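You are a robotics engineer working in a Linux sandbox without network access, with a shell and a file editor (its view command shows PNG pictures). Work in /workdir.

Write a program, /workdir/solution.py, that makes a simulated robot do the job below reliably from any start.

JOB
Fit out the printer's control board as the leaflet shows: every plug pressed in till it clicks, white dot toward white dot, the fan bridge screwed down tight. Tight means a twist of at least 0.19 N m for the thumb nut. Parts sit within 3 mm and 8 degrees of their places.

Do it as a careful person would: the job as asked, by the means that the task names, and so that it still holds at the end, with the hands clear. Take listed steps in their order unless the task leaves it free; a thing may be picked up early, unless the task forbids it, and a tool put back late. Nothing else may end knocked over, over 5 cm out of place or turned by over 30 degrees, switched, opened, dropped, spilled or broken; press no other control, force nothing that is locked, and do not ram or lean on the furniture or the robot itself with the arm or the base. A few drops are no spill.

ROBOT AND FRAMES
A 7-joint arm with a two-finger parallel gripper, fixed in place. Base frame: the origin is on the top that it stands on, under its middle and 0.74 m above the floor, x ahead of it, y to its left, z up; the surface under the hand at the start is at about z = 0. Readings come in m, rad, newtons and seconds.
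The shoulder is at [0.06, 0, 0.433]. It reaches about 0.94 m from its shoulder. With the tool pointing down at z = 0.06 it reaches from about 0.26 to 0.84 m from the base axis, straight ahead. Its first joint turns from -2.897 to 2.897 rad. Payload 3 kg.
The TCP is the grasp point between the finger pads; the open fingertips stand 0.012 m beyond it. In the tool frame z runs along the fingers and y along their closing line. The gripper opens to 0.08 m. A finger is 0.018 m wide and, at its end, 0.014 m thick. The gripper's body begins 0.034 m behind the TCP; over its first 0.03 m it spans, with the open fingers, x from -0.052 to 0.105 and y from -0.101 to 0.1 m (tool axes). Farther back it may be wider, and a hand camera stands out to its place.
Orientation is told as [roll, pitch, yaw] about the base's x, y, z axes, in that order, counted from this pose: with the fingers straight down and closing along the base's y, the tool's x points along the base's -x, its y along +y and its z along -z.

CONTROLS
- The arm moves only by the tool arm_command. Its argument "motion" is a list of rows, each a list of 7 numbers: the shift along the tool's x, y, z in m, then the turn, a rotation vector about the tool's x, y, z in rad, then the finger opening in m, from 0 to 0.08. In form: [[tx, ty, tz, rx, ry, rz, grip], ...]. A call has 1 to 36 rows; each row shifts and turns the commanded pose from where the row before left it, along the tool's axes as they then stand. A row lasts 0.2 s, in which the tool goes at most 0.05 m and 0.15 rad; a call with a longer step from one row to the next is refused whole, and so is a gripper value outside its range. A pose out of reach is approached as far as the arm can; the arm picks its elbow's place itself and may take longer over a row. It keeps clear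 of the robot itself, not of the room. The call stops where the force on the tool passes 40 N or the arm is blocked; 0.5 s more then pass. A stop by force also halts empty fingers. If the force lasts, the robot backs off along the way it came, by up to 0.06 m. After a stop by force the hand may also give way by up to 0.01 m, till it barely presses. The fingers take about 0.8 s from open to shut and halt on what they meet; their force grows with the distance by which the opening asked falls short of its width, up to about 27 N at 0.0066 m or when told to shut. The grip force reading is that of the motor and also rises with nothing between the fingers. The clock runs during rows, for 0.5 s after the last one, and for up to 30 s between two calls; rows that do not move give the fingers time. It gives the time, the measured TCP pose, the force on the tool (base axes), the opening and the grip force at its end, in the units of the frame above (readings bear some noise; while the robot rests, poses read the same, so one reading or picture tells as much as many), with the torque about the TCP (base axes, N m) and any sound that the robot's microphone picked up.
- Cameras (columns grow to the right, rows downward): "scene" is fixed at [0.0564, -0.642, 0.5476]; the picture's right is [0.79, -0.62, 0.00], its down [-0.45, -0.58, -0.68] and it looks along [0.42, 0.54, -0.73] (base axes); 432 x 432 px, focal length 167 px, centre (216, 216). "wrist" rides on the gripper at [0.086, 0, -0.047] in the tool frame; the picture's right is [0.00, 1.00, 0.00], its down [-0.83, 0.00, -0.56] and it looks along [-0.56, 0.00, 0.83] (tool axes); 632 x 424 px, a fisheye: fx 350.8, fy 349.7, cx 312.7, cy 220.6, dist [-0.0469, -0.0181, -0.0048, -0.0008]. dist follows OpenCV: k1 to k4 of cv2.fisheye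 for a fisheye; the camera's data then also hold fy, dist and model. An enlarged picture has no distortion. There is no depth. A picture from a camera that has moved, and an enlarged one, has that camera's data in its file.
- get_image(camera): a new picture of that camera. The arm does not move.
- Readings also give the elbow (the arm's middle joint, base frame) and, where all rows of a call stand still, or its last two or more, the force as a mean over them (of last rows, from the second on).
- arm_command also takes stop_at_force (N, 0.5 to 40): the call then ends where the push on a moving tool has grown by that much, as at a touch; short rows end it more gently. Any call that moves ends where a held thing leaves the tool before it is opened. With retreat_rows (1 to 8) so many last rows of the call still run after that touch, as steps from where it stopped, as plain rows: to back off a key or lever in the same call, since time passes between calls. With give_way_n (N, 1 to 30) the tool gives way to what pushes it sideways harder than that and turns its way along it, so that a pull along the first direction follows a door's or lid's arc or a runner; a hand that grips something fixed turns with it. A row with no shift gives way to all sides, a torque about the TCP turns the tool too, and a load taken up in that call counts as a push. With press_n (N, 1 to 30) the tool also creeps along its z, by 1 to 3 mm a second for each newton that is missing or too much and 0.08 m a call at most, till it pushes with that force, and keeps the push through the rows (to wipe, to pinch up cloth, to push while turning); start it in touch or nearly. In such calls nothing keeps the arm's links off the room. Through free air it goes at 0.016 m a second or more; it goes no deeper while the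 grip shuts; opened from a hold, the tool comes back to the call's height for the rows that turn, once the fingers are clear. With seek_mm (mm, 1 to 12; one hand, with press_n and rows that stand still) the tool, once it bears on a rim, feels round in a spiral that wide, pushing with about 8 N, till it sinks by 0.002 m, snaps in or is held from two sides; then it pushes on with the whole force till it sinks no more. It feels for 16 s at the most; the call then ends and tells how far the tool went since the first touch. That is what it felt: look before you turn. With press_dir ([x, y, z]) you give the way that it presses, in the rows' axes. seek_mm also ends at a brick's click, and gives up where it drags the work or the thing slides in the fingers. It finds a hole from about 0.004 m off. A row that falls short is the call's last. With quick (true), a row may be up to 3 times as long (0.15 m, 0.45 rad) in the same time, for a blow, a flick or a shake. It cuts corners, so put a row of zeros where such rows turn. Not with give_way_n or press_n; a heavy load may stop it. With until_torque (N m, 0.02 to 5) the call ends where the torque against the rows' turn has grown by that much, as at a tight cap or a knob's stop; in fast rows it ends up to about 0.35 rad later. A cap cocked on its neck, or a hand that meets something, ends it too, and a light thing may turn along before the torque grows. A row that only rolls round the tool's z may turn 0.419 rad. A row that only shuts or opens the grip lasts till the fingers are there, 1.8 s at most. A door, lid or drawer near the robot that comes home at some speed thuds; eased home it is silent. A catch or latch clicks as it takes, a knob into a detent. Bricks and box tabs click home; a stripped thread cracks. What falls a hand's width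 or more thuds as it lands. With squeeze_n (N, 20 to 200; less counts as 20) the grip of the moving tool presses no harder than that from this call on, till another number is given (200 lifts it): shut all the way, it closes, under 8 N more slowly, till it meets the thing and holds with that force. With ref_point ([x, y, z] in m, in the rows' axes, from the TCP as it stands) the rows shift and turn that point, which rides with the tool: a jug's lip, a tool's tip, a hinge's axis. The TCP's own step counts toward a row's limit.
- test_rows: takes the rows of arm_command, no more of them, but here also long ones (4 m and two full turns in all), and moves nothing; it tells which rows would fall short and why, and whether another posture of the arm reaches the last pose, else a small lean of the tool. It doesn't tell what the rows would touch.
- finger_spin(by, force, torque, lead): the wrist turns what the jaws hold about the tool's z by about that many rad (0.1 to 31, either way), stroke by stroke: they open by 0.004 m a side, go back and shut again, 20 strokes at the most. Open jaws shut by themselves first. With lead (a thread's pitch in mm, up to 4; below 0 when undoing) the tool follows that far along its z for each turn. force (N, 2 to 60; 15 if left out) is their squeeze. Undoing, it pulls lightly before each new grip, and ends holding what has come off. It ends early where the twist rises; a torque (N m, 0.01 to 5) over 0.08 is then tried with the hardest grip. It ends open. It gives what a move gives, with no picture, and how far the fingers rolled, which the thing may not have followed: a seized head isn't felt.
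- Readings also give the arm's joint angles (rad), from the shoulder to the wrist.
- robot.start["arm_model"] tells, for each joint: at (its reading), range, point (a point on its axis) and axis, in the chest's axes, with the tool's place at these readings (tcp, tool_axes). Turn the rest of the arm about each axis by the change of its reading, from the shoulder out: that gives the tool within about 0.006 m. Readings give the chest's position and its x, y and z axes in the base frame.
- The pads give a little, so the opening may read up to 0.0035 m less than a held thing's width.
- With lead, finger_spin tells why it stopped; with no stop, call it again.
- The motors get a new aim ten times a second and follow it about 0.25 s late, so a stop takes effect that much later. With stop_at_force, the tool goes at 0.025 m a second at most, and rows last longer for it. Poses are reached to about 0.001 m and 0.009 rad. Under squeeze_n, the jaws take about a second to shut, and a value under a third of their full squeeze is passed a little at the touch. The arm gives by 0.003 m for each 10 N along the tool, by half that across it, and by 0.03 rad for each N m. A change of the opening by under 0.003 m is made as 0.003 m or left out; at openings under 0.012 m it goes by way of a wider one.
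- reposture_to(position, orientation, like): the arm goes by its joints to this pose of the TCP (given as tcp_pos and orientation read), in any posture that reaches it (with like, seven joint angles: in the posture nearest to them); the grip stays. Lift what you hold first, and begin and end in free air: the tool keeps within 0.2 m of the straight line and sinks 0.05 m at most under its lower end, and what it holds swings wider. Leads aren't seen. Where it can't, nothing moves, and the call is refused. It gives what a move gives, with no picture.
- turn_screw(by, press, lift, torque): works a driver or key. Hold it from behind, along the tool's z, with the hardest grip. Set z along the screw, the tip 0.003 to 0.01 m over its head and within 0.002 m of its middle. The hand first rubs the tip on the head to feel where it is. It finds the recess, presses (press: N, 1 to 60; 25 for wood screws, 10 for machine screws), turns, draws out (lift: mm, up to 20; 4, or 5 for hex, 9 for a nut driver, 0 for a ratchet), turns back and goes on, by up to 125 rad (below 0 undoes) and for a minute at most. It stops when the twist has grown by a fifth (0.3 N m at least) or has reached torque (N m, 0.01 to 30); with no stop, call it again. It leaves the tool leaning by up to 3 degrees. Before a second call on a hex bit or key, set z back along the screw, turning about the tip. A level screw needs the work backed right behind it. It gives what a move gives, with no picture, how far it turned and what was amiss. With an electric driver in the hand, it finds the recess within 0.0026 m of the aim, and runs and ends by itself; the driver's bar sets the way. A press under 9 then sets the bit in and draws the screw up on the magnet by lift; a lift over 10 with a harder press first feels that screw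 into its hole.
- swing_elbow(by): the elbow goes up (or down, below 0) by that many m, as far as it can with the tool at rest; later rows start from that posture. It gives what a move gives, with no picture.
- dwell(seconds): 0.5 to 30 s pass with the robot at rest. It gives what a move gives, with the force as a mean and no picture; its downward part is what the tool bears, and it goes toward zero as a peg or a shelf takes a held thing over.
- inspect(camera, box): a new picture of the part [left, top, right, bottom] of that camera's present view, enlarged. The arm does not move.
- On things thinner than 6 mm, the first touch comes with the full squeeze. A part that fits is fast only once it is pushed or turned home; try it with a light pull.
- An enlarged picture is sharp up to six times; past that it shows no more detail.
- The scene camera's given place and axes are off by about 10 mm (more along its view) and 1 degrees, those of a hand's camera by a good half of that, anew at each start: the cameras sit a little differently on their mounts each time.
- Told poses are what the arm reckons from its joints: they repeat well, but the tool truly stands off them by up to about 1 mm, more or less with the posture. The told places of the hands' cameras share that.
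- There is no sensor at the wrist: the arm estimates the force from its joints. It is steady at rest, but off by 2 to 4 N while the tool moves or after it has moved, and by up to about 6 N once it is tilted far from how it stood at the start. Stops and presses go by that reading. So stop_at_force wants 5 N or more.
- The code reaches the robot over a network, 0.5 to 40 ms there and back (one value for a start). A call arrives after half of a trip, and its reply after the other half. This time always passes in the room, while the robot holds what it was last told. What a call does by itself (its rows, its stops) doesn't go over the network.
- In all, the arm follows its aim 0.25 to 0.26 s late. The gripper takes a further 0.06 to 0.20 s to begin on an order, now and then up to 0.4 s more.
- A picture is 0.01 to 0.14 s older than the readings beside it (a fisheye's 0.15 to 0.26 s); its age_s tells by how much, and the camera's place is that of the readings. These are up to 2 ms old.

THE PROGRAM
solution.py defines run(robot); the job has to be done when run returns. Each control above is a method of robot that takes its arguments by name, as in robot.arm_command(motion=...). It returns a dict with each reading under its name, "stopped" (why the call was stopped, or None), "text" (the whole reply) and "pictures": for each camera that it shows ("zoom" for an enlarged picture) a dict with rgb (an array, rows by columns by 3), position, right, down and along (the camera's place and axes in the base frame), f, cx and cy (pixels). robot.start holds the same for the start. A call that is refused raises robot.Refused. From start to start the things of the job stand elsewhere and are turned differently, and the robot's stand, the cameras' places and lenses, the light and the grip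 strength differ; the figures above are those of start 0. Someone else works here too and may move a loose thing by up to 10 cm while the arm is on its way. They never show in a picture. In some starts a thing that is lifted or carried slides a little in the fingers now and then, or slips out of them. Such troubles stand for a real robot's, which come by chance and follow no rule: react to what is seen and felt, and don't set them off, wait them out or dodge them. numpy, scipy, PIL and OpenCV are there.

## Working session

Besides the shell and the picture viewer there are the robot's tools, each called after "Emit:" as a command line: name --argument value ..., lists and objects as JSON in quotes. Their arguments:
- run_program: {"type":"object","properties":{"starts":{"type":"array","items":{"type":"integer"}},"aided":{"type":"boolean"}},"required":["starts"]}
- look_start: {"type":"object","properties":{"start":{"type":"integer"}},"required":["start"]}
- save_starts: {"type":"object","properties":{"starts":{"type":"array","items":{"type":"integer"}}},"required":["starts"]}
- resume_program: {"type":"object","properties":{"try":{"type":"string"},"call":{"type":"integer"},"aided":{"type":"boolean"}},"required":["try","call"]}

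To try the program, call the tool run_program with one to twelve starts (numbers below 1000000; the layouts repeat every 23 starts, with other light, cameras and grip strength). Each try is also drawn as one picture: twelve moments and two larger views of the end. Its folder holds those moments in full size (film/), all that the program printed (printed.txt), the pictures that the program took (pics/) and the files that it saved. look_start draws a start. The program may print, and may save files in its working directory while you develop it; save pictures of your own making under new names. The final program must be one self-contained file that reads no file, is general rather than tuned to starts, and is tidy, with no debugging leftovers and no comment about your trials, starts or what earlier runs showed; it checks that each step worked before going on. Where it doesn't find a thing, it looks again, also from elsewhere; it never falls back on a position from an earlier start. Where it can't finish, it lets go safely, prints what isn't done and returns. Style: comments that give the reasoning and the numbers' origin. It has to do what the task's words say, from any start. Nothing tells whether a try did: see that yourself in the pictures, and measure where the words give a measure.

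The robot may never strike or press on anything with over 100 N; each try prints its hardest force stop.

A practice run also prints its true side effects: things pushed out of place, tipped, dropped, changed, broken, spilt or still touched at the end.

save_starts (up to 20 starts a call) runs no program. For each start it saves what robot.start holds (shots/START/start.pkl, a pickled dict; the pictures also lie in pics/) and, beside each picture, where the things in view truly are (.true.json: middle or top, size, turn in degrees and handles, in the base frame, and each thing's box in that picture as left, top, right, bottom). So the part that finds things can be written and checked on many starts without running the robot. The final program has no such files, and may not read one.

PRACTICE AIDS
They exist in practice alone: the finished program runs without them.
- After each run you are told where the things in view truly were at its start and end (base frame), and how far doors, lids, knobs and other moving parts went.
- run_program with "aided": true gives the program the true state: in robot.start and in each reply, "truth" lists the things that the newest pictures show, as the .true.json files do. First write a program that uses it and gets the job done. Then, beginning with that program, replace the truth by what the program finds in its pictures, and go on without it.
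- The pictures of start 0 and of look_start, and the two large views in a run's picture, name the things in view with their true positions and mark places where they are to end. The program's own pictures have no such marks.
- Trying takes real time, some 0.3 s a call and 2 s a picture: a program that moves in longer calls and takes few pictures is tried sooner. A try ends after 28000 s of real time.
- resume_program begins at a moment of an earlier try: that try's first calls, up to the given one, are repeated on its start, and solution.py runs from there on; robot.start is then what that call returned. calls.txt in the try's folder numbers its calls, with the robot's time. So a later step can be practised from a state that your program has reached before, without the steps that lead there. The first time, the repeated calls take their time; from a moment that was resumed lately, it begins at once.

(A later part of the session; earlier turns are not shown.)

```bash
cd /workdir && ls && wc -l src/*.py
```

```text
dev
pics
runs
shots
solution.py
src
start0
   204 src/p1_geom.py
    78 src/p2_kin.py
    79 src/p3_coll.py
   178 src/p4_things.py
   195 src/p5_view.py
   236 src/p6_find.py
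   265 src/p7_arm.py
   480 src/p8_bench.py
   297 src/p9_plan.py
   534 src/pa_job.py
  2546 total
```

```bash
cd /workdir && cat src/pa_job.py
```

```text
# ----------------------------------------------------------------------------------------------
# The job
# ----------------------------------------------------------------------------------------------

PUSH = 28           # N; plugs take up to about 25
TIGHT = 0.26        # N m: the 0.19 asked for, and the 0.07 by which the reading wanders in a short roll
NUT_SQUEEZE = 35    # N; the pads slip on a nut at about 0.01 N m for each newton, which spares its thread
STROKE = 72         # degrees that the fingers can turn beside the fans


class Job:
    def __init__(self, robot):
        self.arm = Arm(robot)
        self.bench = Bench(self.arm)
        self.part = None            # the part that is being worked on
        self.in_hand = None         # its pose in the tool frame, while it is held
        self.as_taken = None        # the same, as reckoned from where it lay
        self.done = 0               # steps
        self.loose_nuts = 0         # that are on their thread but didn't prove tight

    # Taking a part and setting it down

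    def rise(self):
        """Lift the hand clear of all parts. Moving on with a hold on something fixed would wrench it."""
        stopped = self.arm.line(self.arm.over(self.arm.aim), 12)
        if "force" in (stopped or "") and self.in_hand is not None:
            self.let_go(self.arm.width + 10)
            raise Mishap("what the fingers held is stuck")

    def planners(self, kind, slot):
        """What may be moved next: strays on the board, then a part of this kind, else what may be in its way."""
        bench = self.bench
        wanted = sorted(bench.loose(kind), key=lambda part: (part is not self.part, norm(part.middle - slot[:3, 3])))
        for part in bench.loose():
            if part is not wanted[0] and bench.on_board(part.middle):
                yield Planner(bench, part, slot, aside=True)
        yield from (Planner(bench, part, slot) for part in wanted)
        for part in wanted:
            for other in Planner(bench, part, slot, alone=True).hindrances():
                yield Planner(bench, other, slot, aside=True)
        yield from (Planner(bench, part, slot, slack=slack) for slack in (1.5, 3) for part in wanted)
        for part, bridge, dip in itertools.product(wanted, bench.loose(BRIDGE), (40, 35, 30, 25, 20, 15)):
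            if part is not bridge and norm(part.middle - SHOULDER) > REACH:
                yield Fetcher(bench, bridge, part, dip)

    @contextlib.contextmanager
    def trying(self, move):
        """If what is done within fails, grips like this one count for worse from then on."""
        self.bench.failed_grips.append(move.tool)
        yield
        self.bench.failed_grips.pop()

    def approach(self, planner):
        """Bring the open hand over the part and settle on a move from a close-up of it; None if there is none."""
        arm, part = self.arm, planner.part
        for looks in range(4):
            for move in itertools.islice(planner.moves(), 8):
                distance, angle = apart(arm.pose, arm.over(move.tool))
                DEBUG("plan", kind=part.kind, purpose=move.purpose + "*" * planner.aside, cost=move.cost, lean=move.lean, width=move.width, opening=move.opening, tcp=move.grasp[:3, 3], up=move.tool[2, :3], d=[distance, angle])
                if looks and distance < 25 and angle < 20 and abs(arm.joints - move.posture).max() < 0.6:
                    return move
                with contextlib.suppress(NoWay), self.trying(move):
                    arm.open_wide(arm.over(move.tool))
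                    arm.hover(move.tool, move.posture)
                    break
            else:
                return None
            hidden = self.bench.hidden(part, part.T, arm.pose) > 0.3
            if looks == 3 or (looks and hidden):
                return move
            self.part = part
            if hidden:
                self.bench.look_closely(part)
            arm.open_wide()
            if not self.bench.refit(part):
                raise Mishap(f"the {part.kind.name} isn't where it was")

    def take(self, move):
        arm, kind = self.arm, self.part.kind
        arm.grip = move.opening
        if arm.line(arm.over(move.tool)) or arm.feel(move.tool) > 2.5:
            DEBUG("down", stopped=arm.reading["stopped"], off=step_between(move.tool, arm.pose)[:3], force=arm.force)
            raise Mishap(f"the hand didn't get down to the {kind.name}")
        arm.set_grip(0)
        DEBUG("grip", off=step_between(move.tool, arm.pose)[:3], width=arm.width, want=move.width, force=arm.force, ff=arm.reading["finger_force"])
        if not (1 if move.purpose is SHIFT else max(1, move.width - 4)) < arm.width < move.width + 2:
            arm.set_grip(move.opening)
            raise Mishap(f"the fingers missed the {kind.name}")
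        self.in_hand = inverse(arm.pose) @ move.tool @ inverse(move.grasp)
        self.in_hand[1, 3] = inverse(move.grasp)[1, 3]      # the jaws centre it
        self.as_taken, arm.load = self.in_hand, placed(kind.boxes, self.in_hand)
        self.rise()

    def see_held(self, also=np.zeros((0, 3))):
        """Measure how the part sits in the fingers; gives the picture, which also shows these points, or None."""
        arm, kind = self.arm, self.part.kind
        if arm.width < 0.6:
            raise Mishap(f"the {kind.name} is gone from the fingers")
        tool = arm.pose
        view = self.bench.picture(np.vstack([surroundings(kind, tool @ self.in_hand, 8), also]))
        if self.bench.hidden(self.part, tool @ self.in_hand, tool) > 0.5:      # such a look would only mislead
            self.part.T = tool @ self.in_hand
            return view
        results = []
        # It may have slid, and turned about the closing line. That turn hardly shows, so it needs good proof.
        for a, slid in itertools.product((0, -13, 13, -26, 26, -45, 45), (0, 8)):
            guess = slide(kind.shape, tool @ pose(about(Y, a), slid * Z) @ self.in_hand, view, 8 if a or slid else 3)
            rating, T = rated_fit(kind, guess, view, COARSE + FINE, (0.02, 200))
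            results.append((rating - 0.05 * math.sqrt(abs(a)) - 0.01 * slid, T))
            if results[-1][0] > (1.0 if kind is SPACER else 1.3):
                break
        rating, T = best_first(results)[0]
        DEBUG("held", view, kind, T, ratings=[r[0] for r in results], change=step_between(self.in_hand, inverse(tool) @ T) * [1, 1, 1, 57, 57, 57])
        if rating < 0.8:
            return None
        if kind.round:      # its turn about its own axis can't be seen
            T = T @ pose(about(Z, heading((inverse(T) @ tool @ self.in_hand)[:, 0])))
        # One picture tells its distance to about 1.5 mm; if it hasn't slid, where it lay tells that twice as well.
        middle = apply(T, kind.shape.middle)
        sight, change = unit(middle - view.eye), middle - apply(tool @ self.as_taken, kind.shape.middle)
        if norm(np.cross(sight, change)) < 1.8 and abs(sight @ change) < 4.5:
            T = shifted(T, -0.7 * (sight @ change) * sight)
        DEBUG("depth", along=sight @ change, across=norm(np.cross(sight, change)))
        self.in_hand, self.part.T = inverse(tool) @ T, T
        arm.load = placed(kind.boxes, self.in_hand)
        return view

    def carry(self, move):
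        """Bring the held part over its goal; on the way it is no obstacle."""
        if self.part in self.bench.parts:
            self.bench.parts.remove(self.part)
        self.arm.hover(move.goal @ move.grasp, move.goal_posture)

    def rake(self, far, start, posture, stroke):
        """Draw a far part into reach with the held bridge."""
        arm = self.arm
        self.bench.parts.remove(self.part)
        arm.hover(start @ inverse(self.in_hand), posture)
        if self.see_held() is None or arm.feel(start @ inverse(self.in_hand), 3) > 4:
            raise Mishap(f"the bridge didn't get down behind the {far.kind.name}")
        arm.shift(stroke, 5, stop_at_force=2 * TOUCH)
        self.rise()
        far.T = shifted(far.T, stroke - 5 * unit(stroke))       # less the gap at the start

    def set_down(self, move):
        arm, part, kind = self.arm, self.part, self.part.kind
        spot = norm(apply(self.bench.board, WORK_AREA) - move.goal[:3, 3], axis=1) < 90
        self.bench.bare[spot] -= 0.5        # should this fail, another spot is taken next
        self.carry(move)
        seen = move.purpose is not SHIFT and self.see_held() is not None
        grasp, hand = inverse(self.in_hand), np.vstack([HAND, fingers(move.width)])
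        for lean in range(90):
            goal = leaning(kind, move.up, grasp[:3, 2], lean)
            yaw = heading(arm.pose[:3, 1]) - heading((goal @ grasp)[:3, 1])
            goal = pose(about(Z, yaw), move.goal[:3, 3] * [1, 1, 0]) @ goal
            spare = lowest(placed(hand, goal @ grasp), Z) - 0.5
            if spare > 0:
                break
        arm.line(arm.over(goal @ grasp))
        # A part whose seat in the fingers isn't known goes down till it touches.
        left = arm.feel(shifted(goal @ grasp, (0 if seen else -min(spare, 10)) * Z), 3)
        DEBUG("set", lean=lean, left=left, off=step_between(goal @ grasp, arm.pose)[:3], force=arm.force)
        if seen and left > 8:
            raise Mishap(f"something is in the way of the {kind.name}")
        self.bench.bare[spot] += 0.5
        self.let_go(arm.width + 16)
        part.T = pose(swing(goal[:3, :3] @ move.up, Z) @ goal[:3, :3], goal[:3, 3])
        part.T[2, 3] -= apply(part.T, kind.shape.corners)[:, 2].min()
        part.moves += 1
        self.bench.parts.append(part)

    def let_go(self, opening):
        self.arm.set_grip(min(opening, 80))
        self.arm.load, self.in_hand = np.zeros((0, 16)), None
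        self.rise()

    # Fitting a part

    def sight_place(self, view):
        """The board's pose as a picture from beside the held part has it, or None if it doesn't show there."""
        bench = self.bench
        fitted = [part for part in bench.parts if part.fitted]
        if self.part.kind is NUT:       # the bridge hides the board, and stands for it
            shape, T = next((BRIDGE.shape, part.T) for part in fitted if part.kind is BRIDGE)
        else:
            shape, T = BOARD, bench.board
        view.screens += [(part.kind.shape, part.T) for part in fitted + [self.part] if part.kind.shape is not shape]
        seen, score = fit(shape, slide(shape, T, view, 3), view, FINE, (T, np.diag([1, 1, 3, 1e5, 1e5, 1e5])))
        DEBUG("place", view, self.part.kind, self.part.T, _board=seen @ inverse(T) @ bench.board, score=score, board=step_between(T, seen) * [1, 1, 1, 57, 57, 57])
        return seen @ inverse(T) @ bench.board if score > 0.36 and apart(seen, T)[0] < 4 else None

    def hand_room(self, move, depth):
        """The hand's gap to everything when the part, as it now sits in the fingers, is half way in."""
        return gap(placed(HAND, shifted(move.goal, depth / 2 * Z) @ inverse(self.in_hand)), self.bench.obstacles())

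    def line_up(self, move, depth):
        """Hold the part squarely over its place, judged from pictures that show both; gives the tool's pose at home."""
        arm, bench = self.arm, self.bench
        place, board = inverse(bench.board) @ move.goal, bench.board
        home = move.goal @ inverse(self.in_hand)
        arm.line(arm.over(home))
        for height in (depth + 9, depth + 3):
            # Each correction goes with a step down, as the joints stick in moves of a millimetre.
            if arm.feel(shifted(home, height * Z)) > 3:
                raise Mishap("something is in the way over the board")
            view = self.see_held(ball(move.goal[:3, 3], 36))
            if self.hand_room(move, depth) < -2:        # more than the boxes' padding
                raise Mishap(f"the {self.part.kind.name} has slid in the fingers")
            sighted = None if view is None else self.sight_place(view)
            board = board if sighted is None else sighted
            true_home = board @ place @ inverse(self.in_hand)
            DEBUG("lineup", room=self.hand_room(move, depth), off=step_between(arm.pose, shifted(true_home, height * Z)) * [1, 1, 1, 57, 57, 57], lag=step_between(arm.pose, arm.aim) * [1, 1, 1, 57, 57, 57])
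            home = nudged(true_home, 0.5 * step_between(arm.pose, arm.aim) * [1, 1, 0, 1, 1, 1])
        if board is bench.board and self.part.kind in (SPACER, BRIDGE, NUT):    # no click tells that these are right
            raise Mishap("the board isn't where it was")
        return home

    def fit_part(self, planner, move, depth):
        arm, part, kind = self.arm, self.part, self.part.kind
        self.carry(move)
        if self.see_held() is None:
            raise Mishap(f"the {kind.name} can't be made out in the fingers")
        distance, angle = apart(move.grasp, inverse(self.in_hand))
        if distance > 3 or angle > 6 or self.hand_room(move, depth) < 0:
            move.grasp, move.goal_posture = inverse(self.in_hand), None
            if not planner.can_fit(move, depth / 2):
                raise Mishap(f"the {kind.name} has slid in the fingers")
            self.carry(move)
        home = self.line_up(move, depth)
        arm.heard, hold = "", arm.width
        left = arm.feel(shifted(home, -2 * Z), 1.5) - 2
        DEBUG("enter", left=left, off=step_between(home, arm.pose)[:3], force=arm.force, heard=arm.heard)
        if arm.width < hold - 3:        # the fingers have shut on a post or a socket
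            self.let_go(hold)
            raise Mishap(f"the {kind.name} is gone from the fingers")
        if left > depth + 5:
            raise Mishap("something is in the way over the board")
        part.T = level(move.goal, planner.slot[2, 3])
        if kind is NUT:
            self.start_thread()
            self.screw_down()
        elif kind in (SPACER, BRIDGE):
            self.slip_on(home, left)
        else:
            self.plug_in(move, home, depth, left)
        part.fitted = True
        self.bench.parts.append(part)

    def finish(self, part, slot):
        """Finish a part that has got into its place without the fingers."""
        self.bench.parts.remove(part)
        self.part, part.T = part, slot
        if part.kind is NUT:
            self.screw_down()
        elif part.kind not in (SPACER, BRIDGE):
            self.press_home()
        elif abs(self.feel_top(11)) > 2.5:      # half way between the widths of a post and a spacer
            raise Mishap(f"the {part.kind.name} isn't down on its seat")
        part.fitted = True
        self.bench.parts.append(part)

    def slip_on(self, home, left):
        """Get a spacer or the bridge all the way down the posts."""
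        arm = self.arm
        if left > 2.5:
            arm.press(10, seek_mm=3)
            left = arm.feel(shifted(arm.aim, (home[2, 3] - 2 - arm.aim[2, 3]) * Z), 1.5) - 2
            DEBUG("seek", left=left, off=step_between(home, arm.pose)[:3], force=arm.force)
        if left > 2.5:
            raise Mishap(f"the {self.part.kind.name} didn't go down the post")
        self.let_go(arm.width + 10)

    def find_socket(self, home, depth, left):
        """Tap round with a thin plug that has missed its socket, off whose narrow rim a spiral would slide."""
        arm, shifts = self.arm, [(1.5, 0), (-1.5, 0), (0.7, 1.5), (-0.7, -1.5), (2.5, -1), (-2.5, 1)]
        # In the socket it sticks part way; beside it, it goes down to the board.
        while not arm.clicked and not -SEAT / 2 < left < 2.6 + depth / 2:
            if not shifts or left > depth + 4:
                raise Mishap(f"the {self.part.kind.name} didn't find its socket")
            there = shifted(home, self.bench.board[:3, :2] @ shifts.pop(0))
            arm.shift((depth + 7 - left) * Z)
            arm.feel(shifted(there, (depth + 3) * Z))
            left = arm.feel(shifted(there, -2 * Z), 1.5) - 2
            DEBUG("tap", left=left, off=step_between(home, arm.pose)[:3], force=arm.force, heard=arm.heard)

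    def plug_in(self, move, home, depth, left):
        """Press a plug home till it clicks."""
        arm, thin = self.arm, not self.part.kind.lean
        if thin:
            self.find_socket(home, depth, left)
        if move.grasp[2, 2] < -0.95:
            arm.press(PUSH, **({"seek_mm": 3} if left > depth - 2 and not thin else {}))
        else:
            # A leaning hand is close to the board, so its push is limited by distance. The shift
            # to the side lets the plug come upright as it goes in.
            arm.shift((home[2, 3] - 5 - arm.aim[2, 3]) * Z - 12 * move.goal[:3, 2] * [1, 1, 0], 1, stop_at_force=22)
        DEBUG("press", off=step_between(home, arm.pose)[:3], force=arm.force, heard=arm.heard, stopped=arm.reading["stopped"])
        entered = arm.pose[2, 3] - home[2, 3] < depth - 1.5
        if not arm.clicked and not entered:
            raise Mishap(f"the {self.part.kind.name} didn't go into its socket")
        self.let_go(arm.width + 8)
        self.press_home()

    def press_home(self):
        """See to it that a plug in its socket stands straight and has clicked."""
        self.straighten()
        for force in (26, 31, 36):
            if not self.arm.clicked:
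                self.press_top(force)
                self.straighten()
        if not self.arm.clicked:
            raise Mishap(f"the {self.part.kind.name} didn't click")

    def hover_square(self, T, height, turns=(0, 90, 180, 270)):
        """Bring the hand upright over a part's pose T; gives the tool's pose with the fingertips at that height."""
        arm, obstacles, options = self.arm, self.bench.obstacles(), []
        for a in turns:
            tool = T @ pose(about(Z, a) @ FINGERS_DOWN, (height + TIP) * Z)
            posture, cost = arm.best_posture(tool, obstacles)
            if posture is not None and gap(placed(arm.body(), shifted(tool, 2 * Z)), obstacles) > 0:
                options.append((cost, tool, posture))
        if not options:
            raise Mishap("there is no room for the hand over the board")
        _, tool, posture = min(options, key=lambda option: option[0])
        arm.hover(tool, posture)
        return tool

    def see_plugged(self):
        """The axis of the plug that stands in its socket under the hand; None if it doesn't show there."""
        part, kind = self.part, self.part.kind
        view = self.bench.picture(surroundings(kind, part.T, 12))
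        view.screens += [(BOARD, self.bench.board)] + self.bench.neighbours(part)
        leans = (0,) if kind.lean else (-5, 0, 5)
        guesses = [slide(kind.shape, part.T @ pose(about(Y, a), Z), view, 4) for a in leans]
        rating, T = best_first(rated_fit(kind, guess, view, COARSE + FINE, (0.3, 20)) for guess in guesses)[0]
        DEBUG("plugged", view, kind, T, ratings=[rating], off=step_between(part.T, T)[:3], lean=angle_between(T[:3, 2], Z), true=[t["tilt"] for t in view.truth if t["name"].endswith(kind.name)])
        in_socket = angle_between(T[:3, 2], Z) < 20 and norm(step_between(part.T, T)[:2]) < 3.5
        return T[:3, 2] if rating > 0.9 and in_socket else None

    def straighten(self):
        """Look at a plug, and right and press it if need be: it can lean by 10 degrees in its socket, and stays so."""
        arm, part, kind = self.arm, self.part, self.part.kind
        opening, pivot = 2 * kind.shape.high[1] + 9, apply(part.T, 2.5 * Z)
        trusted = kind is not RADIO     # its lean hardly shows, so it is righted once after its click in any case
        for _ in range(3):
            arm.set_grip(opening)
            tool = self.hover_square(part.T @ pose(p=kind.boxes[-1, 1] * Y), kind.height - 9, (0, 180))
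            axis = self.see_plugged()
            if axis is None or (arm.clicked and trusted and angle_between(axis, Z) < 4):
                return
            R, trusted = swing(Z, axis), trusted or arm.clicked
            if arm.feel(pose(R, pivot - R @ pivot) @ tool) < 2.5:
                arm.set_grip(0)
                arm.line(tool, 1, stop_at_force=2 * TOUCH)
                arm.press(10 if arm.clicked else PUSH)
                DEBUG("right", off=step_between(tool, arm.pose)[:3], force=arm.force, heard=arm.heard, width=arm.width)
            self.let_go(opening)

    def press_top(self, force):
        """Press the shut fingertips on a plug that is in its socket but hasn't clicked.

        Fingers that slid off under that force would strike the board. So the plug must be seen to
        stand straight, and the hand must not drift while the force builds up.
        """
        arm, kind = self.arm, self.part.kind
        arm.set_grip(0)
        tool = self.hover_square(self.part.T, kind.height)
        axis = self.see_plugged()
        if axis is None or angle_between(axis, Z) > 10:
            raise Mishap(f"the {kind.name} stands askew in its socket")
        arm.feel(shifted(tool, 8 * Z))
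        arm.line(shifted(tool, -3 * Z), 1, stop_at_force=TOUCH)
        touch = arm.pose
        while not arm.clicked and arm.force[2] < force and arm.aim[2, 3] > tool[2, 3] - 0.4 * force:
            if arm.shift(-2 * Z, 0.7, stop_at_force=12) or norm(step_between(touch, arm.pose)[:2]) > 3:
                break
            DEBUG("push", off=step_between(tool, arm.pose)[:3], force=arm.force, heard=arm.heard)
        DEBUG("top", off=step_between(tool, arm.pose)[:3], force=arm.force, heard=arm.heard)
        self.rise()

    def feel_top(self, opening):
        """Touch the part's top with the fingertips; gives by how much it stands too high."""
        self.arm.set_grip(opening)
        top = self.hover_square(self.part.T, self.part.kind.height)
        self.arm.feel(shifted(top, 8 * Z))
        height = self.arm.feel(shifted(top, -4 * Z), 1) - 4
        DEBUG("top", off=step_between(top, self.arm.pose)[:3], force=self.arm.force, heard=self.arm.heard)
        self.rise()
        return height

    def roll(self, rows, **options):
        """Rows of (degrees about the tool's z, opening)."""
        motion = [[0, 0, 0, 0, 0, math.radians(a), grip / 1000] for a, grip in rows]
        return self.arm.call("arm_command", motion=motion, **options)

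    def spin_nut(self, strokes):
        """Turn the nut by strokes, in which the pads slip once it is tight; gives whether it then resists enough."""
        arm, free = self.arm, 33        # 4 mm clear of the nut on each side
        arm.set_grip(free)
        start = self.hover_square(self.part.T, 6.5, (0, 180)) @ pose(about(Z, -STROKE / 2))
        arm.line(arm.over(start))
        stroke = [(0, 0)] + [(STROKE / 4, 0)] * 4 + [(0, free)] + [(-STROKE / 4, free)] * 4 + [(0, free)]
        # The last rows set the joints going the way of the test, as their friction shifts the reading.
        stopped = True
        for rows in [stroke * 3] * (strokes // 3) + [[(9, free)] * 2 + [(0, free)] * 2 + [(0, 0)] * 2]:
            if stopped and arm.feel(start) > 2.5:
                return False
            stopped = self.roll(rows, squeeze_n=NUT_SQUEEZE)
        stopped = self.roll([(4, 0)] * 8, until_torque=TIGHT)
        DEBUG("spin", stopped=stopped, off=step_between(start, arm.pose), heard=arm.heard, width=arm.width)
        arm.aim = arm.pose
        return "torque grew" in (stopped or "")

    def start_thread(self):
        """Give the held nut a first stroke about its own axis, which may lie beside the tool's, and let it go."""
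        arm = self.arm
        for _ in range(4):
            arm.line(arm.aim @ self.in_hand @ pose(about(Z, -STROKE / 4)) @ inverse(self.in_hand))
        self.let_go(arm.width + 9)

    def screw_down(self):
        """Screw the nut down till it is tight, and feel that it then sits on the bridge."""
        arm, part, board = self.arm, self.part, self.bench.board
        part.T = pose(board[:3, :3], (*part.T[:2, 3], board[2, 3] + NUT_SEAT))
        height = POST_TOP - NUT_SEAT
        for _ in range(6):
            tight = self.spin_nut(max(6, 3 + round(height * 360 / STROKE)))     # the pitch is 1 mm
            arm.rest(squeeze_n=200)
            self.rise()
            height = self.feel_top(0)
            if not -3 < height < 5:
                raise Mishap("the thumb nut isn't on its thread")
            if tight and height < 2:
                return
        self.loose_nuts += 1

    # The whole

    def empty_hand(self):
        """Lift the hand, and put on the table what it still holds."""
        arm, bench, part = self.arm, self.bench, self.part
        self.rise()
        if self.in_hand is not None and arm.width > 0.6:
            part.T = arm.pose @ self.in_hand
            self.set_down(Planner(bench, part, part.T).way_out(inverse(self.in_hand), arm.width))
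        elif part in bench.parts and self.in_hand is not None:
            bench.parts.remove(part)
        arm.load, self.in_hand = np.zeros((0, 16)), None

    def recover(self):
        """After a mishap: put down what is still held, and look at what lies there now."""
        arm, bench, part = self.arm, self.bench, self.part
        where = (part.middle if part in bench.loose() and self.in_hand is None else arm.pose[:3, 3]) * [1, 1, 0]
        self.empty_hand()
        arm.open_wide()
        if bench.on_board(where):
            bench.scan(bench.check_board())
        else:
            bench.look_at(where, 330, straight_down(X))
            bench.scan(bench.picture())

    def advance(self, kind, place, depth):
        """Make one move toward a step; gives whether the step is done."""
        self.bench.search(kind)
        if not self.bench.loose(kind):
            raise Lost(f"the {kind.name} is nowhere to be seen")
        for planner in self.planners(kind, self.bench.board @ pose(p=place)):
            move = self.approach(planner)
            if move:
                with self.trying(move):
                    self.take(move)
                if move.rake:
                    self.rake(planner.far, *move.rake)
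                if move.purpose is FIT:
                    self.fit_part(planner, move, depth)
                else:
                    self.set_down(move)
                return move.purpose is FIT
        self.part = self.bench.loose(kind)[0]
        with contextlib.suppress(NoWay):
            self.bench.look_closely(self.part)
        self.bench.refit(self.part)
        raise Lost(f"there is no way to take the {kind.name}")

    def do_step(self, kind, place, depth):
        """Fit one part. Should it fall into its place, it is finished there; if that fails, it is taken out again."""
        troubles, recovered, in_place = [], 0, itertools.cycle((True, False))
        self.arm.heard = ""
        for _ in range(30):
            try:
                if recovered < len(troubles):
                    self.recover()
                    recovered, slot = len(troubles), self.bench.board @ pose(p=place)
                    part = self.bench.examine_place(kind, slot, depth)
                    if part and angle_between(part.T[:3, 2], Z) < 16 and next(in_place):
                        return self.finish(part, slot)
                if self.advance(kind, place, depth):
                    return
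            except Mishap as mishap:
                DEBUG("MISHAP", text=str(mishap), at=self.arm.pose[:3, 3], t=self.arm.reading["t"])
                troubles.append(mishap)
                if len(troubles) > 14 or sum(isinstance(trouble, Lost) for trouble in troubles) > 2:
                    raise
        raise Mishap(f"the {kind.name} can't be brought to its place")

    def work(self):
        self.bench.survey()
        DEBUG("START", count=[len(self.bench.loose(kind)) for kind in KINDS], t=self.arm.reading["t"])
        for step in STEPS:
            self.do_step(*step)
            self.done += 1
            DEBUG("DONE", kind=step[0], t=self.arm.reading["t"])

    def withdraw(self):
        """Put down what is still held, if need be right where it is; lift the hand clear."""
        arm = self.arm
        with contextlib.suppress(Mishap):
            self.empty_hand()
        if self.in_hand is not None:
            arm.feel(shifted(arm.aim, -arm.aim[2, 3] * Z))
            self.let_go(arm.width + 16)
        arm.travel(shifted(arm.aim, 80 * Z), arm.joints)


def run(robot):
    job = Job(robot)
    try:
        job.work()
    except Mishap as mishap:
        print(f"Not finished, as {mishap}. Not fitted: " + ", ".join(kind.name for kind, _, _ in STEPS[job.done:]))
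    if job.loose_nuts:
        print(f"Not finished: {job.loose_nuts} of the thumb nuts didn't get tight.")
    with contextlib.suppress(Mishap):
        job.withdraw()
```

```bash
cd /workdir && cat src/p9_plan.py
```

```text
# ----------------------------------------------------------------------------------------------
# Choosing how to take a part and where to put it.
#
# Most plugs lie on their side. Near the table the hand can lean by some 47 degrees one way and
# 37 the other, which is nearly a quarter turn: enough to stand a plug on the table, from where it
# is taken again from above. A fuse can't stand, so it goes straight into its socket, leaning.
# A part that lies awkwardly is first laid down in the open, or just shifted there with any grip.
# ----------------------------------------------------------------------------------------------

CLOSINGS = (about(Z, 90) @ FINGERS_DOWN, FINGERS_DOWN, about(X, 90) @ FINGERS_DOWN)     # along the part's x, y, z
FLIPS = (np.eye(3), about(Z, 180))
FIT, STAND_UP, LAY, SHIFT = "fit", "stand", "lay", "shift"
CLEAR = 1.0         # the least planned gap: about the accuracy of the arm


@functools.cache
def profile(kind, axis):
    """The part as seen along a closing axis: points 0.8 mm apart, and where its two sides lie at each."""
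    steps, R = np.arange(-26, 26.1, 0.8), CLOSINGS[axis]
    points = np.array([(u, 0, w) for u in steps for w in steps]) @ R.T + kind.shape.middle
    enter, leave = kind.shape.crossings(points, np.tile(R[:, 1], (len(points), 1)))
    hit = leave > enter
    keep = hit.any(1)
    return points[keep], np.where(hit, enter, np.inf).min(1)[keep], np.where(hit, leave, -np.inf).max(1)[keep]


@functools.cache
def grips(kind, axis, tilt):
    """Where fingers from this direction hold a part: the TCP in its frame, the width, the pads' area in touch."""
    points, near, far = profile(kind, axis)
    R = CLOSINGS[axis] @ about(Y, tilt)
    x, _, z = ((points - kind.shape.middle) @ R).T.astype(np.float32)
    places = np.array([(u, 0, z.min() - TIP + depth)
                       for u in np.arange(-15, 15.1, 1.5) for depth in range(2, 22)], np.float32)
    ahead = z - places[:, 2:]
    inside = np.minimum(FINGER_HALF - abs(x - places[:, :1]), TIP - ahead)
    # The jaws stop on the widest thing that they might meet, and hold where both of them touch.
    low = np.where(inside > -2, near, np.inf).min(1, keepdims=True)
    high = np.where(inside > -2, far, -np.inf).max(1, keepdims=True)
    area = 0.64 * ((inside > 0.5) & (ahead > -4.7) & (near < low + 0.25) & (far > high - 0.25)).sum(1)
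    good = (area > 6) & ((high - low)[:, 0] > 4)        # a thinner hold can't be told from empty jaws
    places, low, high = places[good], low[good], high[good]
    return kind.shape.middle + (places + (low + high) / 2 * Y) @ R.T, (high - low)[:, 0].astype(float), area[good]


def leaning(kind, up, fingers_along, lean):
    """The part on the level z = 0 with its side `up` on top, tipped by `lean` degrees to right the hand."""
    R = swing(up, Z)
    R = about(unit(np.cross(R @ fingers_along, -Z)), lean) @ R
    return pose(R, -(kind.shape.corners @ R[2]).min() * Z)


class Move:
    """A way to take a part (`grasp`, the tool in its frame) and to let it go (`rest`, as leaning() gives it)."""

    def __init__(self, purpose, up, taken, grasp, width, lean, cost):
        self.purpose, self.up, self.grasp, self.width, self.lean, self.cost = purpose, up, grasp, width, lean, cost
        self.tool = taken @ grasp
        self.opening = self.posture = self.goal = self.goal_posture = self.rake = None


class Planner:
    """Plans the next move of a part toward the pose `slot`, or with `aside` out of the way.

    `alone` plans as if no other loose part were there. `slack` lets the fingertips come that much
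    nearer to what the part lies on, or touch it, and take it by a corner.
    """

    def __init__(self, bench, part, slot, aside=False, alone=False, slack=0.0):
        self.bench, self.arm, self.part, self.kind = bench, bench.arm, part, part.kind
        self.slot, self.aside, self.slack = slot, aside, slack
        self.may_shift = aside or not part.moves or slack > 0   # once in the open, a part gains little by another place
        self.obstacles = bench.obstacles(but=bench.loose() if alone else [part])

    def square_grips(self):
        """Grips on two opposite faces: (the part's pose, the tool's axes and places in it, widths, costs)."""
        kind, T = self.kind, self.part.T
        poses = [T @ pose(about(Z, a)) for a in range(0, 180, 15)] if kind.round and abs(T[2, 2]) > 0.9 else [T]
        axes = (1,) if kind.round or kind is BRIDGE else range(3)
        for T, axis, tilt, flip in itertools.product(poses, axes, range(0, 360, 3), FLIPS):
            R = CLOSINGS[axis] @ about(Y, tilt) @ flip
            tool_up = T[2, :3] @ R
            if tool_up[2] < -0.45 and abs(tool_up[1]) < 0.5:
                places, widths, areas = grips(kind, axis, tilt)
                # A firm hold is wanted, about the middle of the pads and no deeper than it need be.
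                beside, _, ahead = ((kind.shape.middle - places) @ R).T
                yield T, R, places, widths, 60 / areas + 0.02 * abs(beside) - 0.02 * ahead

    def rough_grips(self):
        """Level grips round the part's middle at any angle to its faces, like square_grips()."""
        shape, T = self.kind.shape, self.part.T
        step, aside, depth = (6, 14, 5) if self.slack else (12, 8, 8)
        grid = np.array([(u, 0, w) for u in range(-aside, aside + 1, 2) for w in range(-10 - aside, 3, 2)], float)
        for yaw, pitch in itertools.product(range(0, 360, step), range(-48, 49, step)):
            R = T[:3, :3].T @ about(Z, yaw) @ about(Y, pitch) @ FINGERS_DOWN
            _, across, along = ((shape.corners - shape.middle) @ R).T
            offsets = grid[grid[:, 2] + TIP > min(along.min() + depth, 0)]      # the tips reach the middle or that deep
            places = shape.middle + (offsets + (across.min() + across.max()) / 2 * Y) @ R.T
            costs = 0.3 * np.ptp(across) + 0.03 * offsets[:, 0] ** 2 + 0.03 * (offsets[:, 2] + 3) ** 2
            # Of wide open fingers one can reach farther out; it then rakes the part in to the middle.
            for side in (0, -1, 1) if self.slack > 2 else (0,):
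                if np.ptp(across) < 60:
                    raked = T @ pose(p=side * (37 - np.ptp(across) / 2) * R[:, 1])
                    yield raked, R, places, np.full(len(places), np.ptp(across)), costs + 8 * abs(side)

    def leans(self, purpose, up, limit, R, places, width):
        """For each finger place, the least lean at which the part can be set down with the hand clear."""
        ground = -self.slot[2, 3] if purpose is FIT else 0
        spare = 5.3 if purpose is FIT and self.kind is NUT else CLEAR     # so that turning fingers pass over the fans
        needed = np.full(len(places), np.inf)
        for lean in range(limit, -1, -1):
            rest = leaning(self.kind, up, R[:, 2], lean)
            height, tool_up = apply(rest, places)[:, 2], rest[2, :3] @ R
            needed[(height + lowest(HAND, tool_up) > ground + 2 * CLEAR)
                   & (height + lowest(fingers(width), tool_up) > spare)] = lean
        return needed

    def purposes(self, R, square):
        """What a grip from this direction may serve for: (purpose, side on top, most lean, cost)."""
        kind, slant, on_top = self.kind, angle_between(R[:, 2], -Z), self.part.T[2, :3]
        upright = on_top[2] > 0.9
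        if square and not self.aside and (slant < 7 or (slant < 55 and not kind.lean)):
            yield FIT, Z, 0 if slant < 7 else 14, 0.25 * min(slant, 6) + 0.02 * slant
        if square and slant < 75 and (self.may_shift if upright else kind.lean):
            yield STAND_UP, Z, kind.lean, 5 + 0.01 * slant + 5 * (not kind.lean)
        if not square and self.may_shift:
            yield SHIFT, on_top, 14, 11 + 4 * self.part.moves
        for up in () if upright or kind is BRIDGE or abs(R[0, 1]) > 0.12 else (X, -X):
            if angle_between(R[:, 2], -up) < 75 and (on_top @ up < 0.9 or square and self.may_shift):
                yield LAY, up, 24, 10 + 0.02 * angle_between(R[:, 2], -up) + 4 * self.part.moves

    def candidates(self):
        """Lists of moves, one for each direction and purpose, that keep the hand above the ground."""
        uses = [(grip, self.purposes(grip[1], True)) for grip in self.square_grips()]
        if self.slack or not self.bench.in_pocket(self.part):       # a rough grip turns a plug, and its tray with it
            uses += [(grip, self.purposes(grip[1], False)) for grip in self.rough_grips()]
        for (T, R, places, widths, costs), purposes in uses:
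            tcps = apply(T, places)
            corners = stack((outline(2 * FINGER_HALF, widths.max(initial=0) + 30), TIP))
            tips = tcps[:, None] + corners @ (T[:3, :3] @ R).T
            free = (tips[..., 2] - self.bench.floor_at(tips, self.part)).min(1) > max(CLEAR - self.slack, 0)
            free &= tcps[:, 2] + lowest(HAND, T[2, :3] @ R) > CLEAR
            if free.any():
                failures = sum(norm(tool[:3, 3] - self.part.middle) < 25 and apart(tool, T @ pose(R))[1] < 20
                               for tool in self.bench.failed_grips)
                for purpose, up, limit, cost in purposes:
                    yield costs[free] + cost + 3 * failures ** 2, (purpose, up, limit, T, R, places[free], widths[free])

    def can_take(self, move):
        """Find an opening with which the fingers get down round the part."""
        own, raked = self.part.boxes, apart(move.tool @ inverse(move.grasp), self.part.T)[0]
        for h in (0, 30, 60):       # the robot's plate and the leaflet overhang the table
            if gap(placed(HAND, lifted(move.tool, h)), np.vstack([self.obstacles, own]), CLEAR) < CLEAR:
                return False
        tool = shifted(move.tool, self.slack * Z)
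        for margin, cost in ((8, 0), (5, 0.3), (3, 1)):
            move.opening = min(move.width + 2 * (margin + raked), 80)
            if gap(placed(fingers(move.opening, move.width), tool), self.obstacles, CLEAR) >= CLEAR:
                way = np.vstack([placed(fingers(move.opening), lifted(tool, h)) for h in (0, 7, 15, 25, 45, 68)])
                if gap(way, np.vstack([self.obstacles, own]), CLEAR) > 0.5 * CLEAR:
                    move.cost += cost
                    return True
        return False

    def room_at(self, move, goal):
        """The hand's gap to everything when the part is at `goal` and the fingers open to let go."""
        return gap(placed(np.vstack([HAND, fingers(move.width + 6, move.width)]), goal @ move.grasp), self.obstacles, 3)

    def can_fit(self, move, short=0.0):
        """Find the turn and the least lean with which the hand gets the part to its place, or that much short of it."""
        options = []
        for a in self.kind.turns[::3 if self.kind.round else 1]:
            for lean in range(move.lean, 15 if move.grasp[2, 2] > -0.99 else 1, 2):
                goal = self.slot @ pose(about(Z, a)) @ leaning(self.kind, Z, move.grasp[:3, 2], lean)
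                room = self.room_at(move, shifted(goal, short * Z))
                if room >= CLEAR:
                    posture, cost = self.arm.best_posture(goal @ move.grasp, self.obstacles, move.posture, 0.1)
                    cost += 0.4 * (3 - room) + 3 * (lean ** 2 - move.lean ** 2) / 225
                    # Under a leaning hand the camera is so low that fitted parts may hide this one.
                    above = shifted(goal, 10 * Z)
                    cost += 10 * max(0, self.bench.hidden(self.part, above, above @ move.grasp) - 0.5)
                    options.append((cost, lean, goal, posture))
                    break
        if options:
            cost, move.lean, move.goal, move.goal_posture = min(options, key=lambda option: option[0])
            move.cost += cost
        return move.goal_posture is not None

    def can_set_down(self, move):
        """Find a bare spot near by, and a turn, for setting the part on the table."""
        rest, best = leaning(self.kind, move.up, move.grasp[:3, 2], move.lean), math.inf
        grasps = [move.grasp]
        if move.purpose is LAY:     # it is to be taken next with the hand leaning far over its top end
            grasps.append(pose(about(Z, heading(move.up)) @ about(Y, 42) @ FINGERS_DOWN @ FLIPS[1],
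                               12 * move.up + self.kind.height * Z))
        if move.purpose is STAND_UP:
            grasps += [pose(FINGERS_DOWN @ flip, (self.kind.height - 4) * Z) for flip in FLIPS]
        hand = np.vstack([HAND, fingers(move.width + 16)])
        space = np.vstack([self.kind.boxes, *[placed(hand, grasp) for grasp in grasps]])
        for spot in self.bench.bare_spots(self.part, self.slot[:3, 3], 130 * (self.aside or self.part.moves > 2)):
            for a in range(0, 360, 20):
                goal = pose(about(Z, a), spot) @ rest
                if gap(placed(space, goal), self.obstacles[len(TABLE):], 10) < 10:
                    continue
                posture, cost = self.arm.best_posture(goal @ move.grasp, self.obstacles, move.posture, 0.15)
                if cost < best and move.purpose is LAY:
                    cost += self.arm.best_posture(goal @ grasps[1], self.obstacles, posture, 0.15)[1]
                if cost < best:
                    best, move.goal, move.goal_posture = cost, goal, posture
            if best < 0.8:
                break
            best -= 0.04        # each farther spot has to be better by that much
        return move.goal is not None

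    def first_workable(self, costs, purpose, up, limit, T, R, places, widths):
        """The cheapest of these finger places that the arm reaches and that collides with nothing."""
        leans = self.leans(purpose, up, limit, R, places, widths.max())
        costs = costs + 3 * (leans / (limit + 1)) ** 2
        strays = abs(norm((apply(T, places) - SHOULDER)[:, :2], axis=1) - 500)      # from the middle of the reach
        for _ in range(32 if self.slack else 16):
            i = costs.argmin()
            if costs[i] == math.inf:
                break
            move = Move(purpose, up, T, pose(R, places[i]), widths[i], int(leans[i]), costs[i])
            costs[norm(places - places[i], axis=1) < 2.5] = math.inf
            if self.can_take(move):
                move.posture, effort = self.arm.best_posture(move.tool, self.obstacles, pull=0.15)
                move.cost += effort
                if move.posture is None:
                    costs[strays > strays[i] - (1 if self.slack else 3)] = math.inf
                elif purpose is not FIT or self.can_fit(move):
                    return move
        return None

    def moves(self):
        """Workable moves, the best first."""
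        found = []
        for costs, details in sorted(self.candidates(), key=lambda item: item[0].min()) + [(None, None)]:
            found.sort(key=lambda move: move.cost)
            while found and (costs is None or found[0].cost < costs.min() + 0.5):
                move = found.pop(0)
                if move.purpose is FIT or self.can_set_down(move):
                    yield move
            move = costs is not None and self.first_workable(costs, *details)
            found += [move] if move else []

    def hindrances(self):
        """The loose parts that are in the way of the best moves."""
        found = []
        for move in itertools.islice(self.moves(), 12):
            tools = [move.tool, lifted(move.tool, 20)] + [move.goal @ move.grasp] * (move.purpose is FIT)
            hand = np.vstack([placed(np.vstack([HAND, fingers(move.opening, move.width)]), tool) for tool in tools])
            found += [part for part in self.bench.loose()
                      if part not in [self.part, *found] and gap(hand, part.boxes) < 2 * CLEAR]
        return found

    def way_out(self, grasp, width):
        """A move that puts the part, held as it is, on the table: upright if it can be, else with the hand straight."""
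        for purpose, up, limit in ((STAND_UP, Z, self.kind.lean), (SHIFT, -grasp[:3, 2], 0)):
            lean = self.leans(purpose, up, limit, grasp[:3, :3], grasp[None, :3, 3], width)[0]
            move = Move(purpose, up, self.part.T, grasp, width, min(lean, limit), 0)
            if (lean <= limit or purpose is SHIFT) and self.can_set_down(move):
                return move
        raise Mishap("there is no room to put the part down")


class Fetcher(Planner):
    """Plans to take the bridge and, before it is set down again, to rake in a part that is out of reach with it."""

    def __init__(self, bench, bridge, far, dip):
        super().__init__(bench, bridge, bridge.T, aside=True)
        self.far, self.dip = far, dip

    def square_grips(self):
        """Grips by an outer fan, which leave most of the bridge standing out."""
        for T, R, places, widths, costs in super().square_grips():
            yield T, R, places - math.copysign(46, R[0, 2]) * X, widths, costs

    def can_set_down(self, move):
        return move.purpose is STAND_UP and self.can_rake(move) and super().can_set_down(move)

    def can_rake(self, move):
        """Find a stroke toward the arm, with the bridge sloping over the part down to the table behind it."""
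        far, obstacles = self.far, self.bench.obstacles(but=[self.part, self.far])
        dipped = pose(about(Y, self.dip), 2 * Z) @ pose(FLIPS[int(move.grasp[0, 2] < 0)], -BRIDGE.shape.high[0] * X)
        space = np.vstack([BRIDGE.boxes, placed(np.vstack([HAND, fingers(move.width)]), move.grasp)])
        for length, a in itertools.product((130, 100, 70), (0, 12, -12, 24, -24)):
            ground = pose(about(Z, heading(far.middle - SHOULDER) + a), far.middle * [1, 1, 0])
            out, _, up = apply(inverse(ground) @ far.T, far.kind.shape.corners).T
            start = ground @ pose(p=(out + up / math.tan(math.radians(self.dip))).max() * X) @ dipped
            stroke = -length * ground[:3, 0]
            posture = self.arm.best_posture(start @ move.grasp, obstacles, move.posture, 0.1)[0]
            if posture is not None and all(gap(placed(space, shifted(start, share * stroke)), obstacles, CLEAR) >= CLEAR
                                           for share in np.linspace(0, 1, 8)):
                move.rake = start, posture, stroke
                return True
        return False
```

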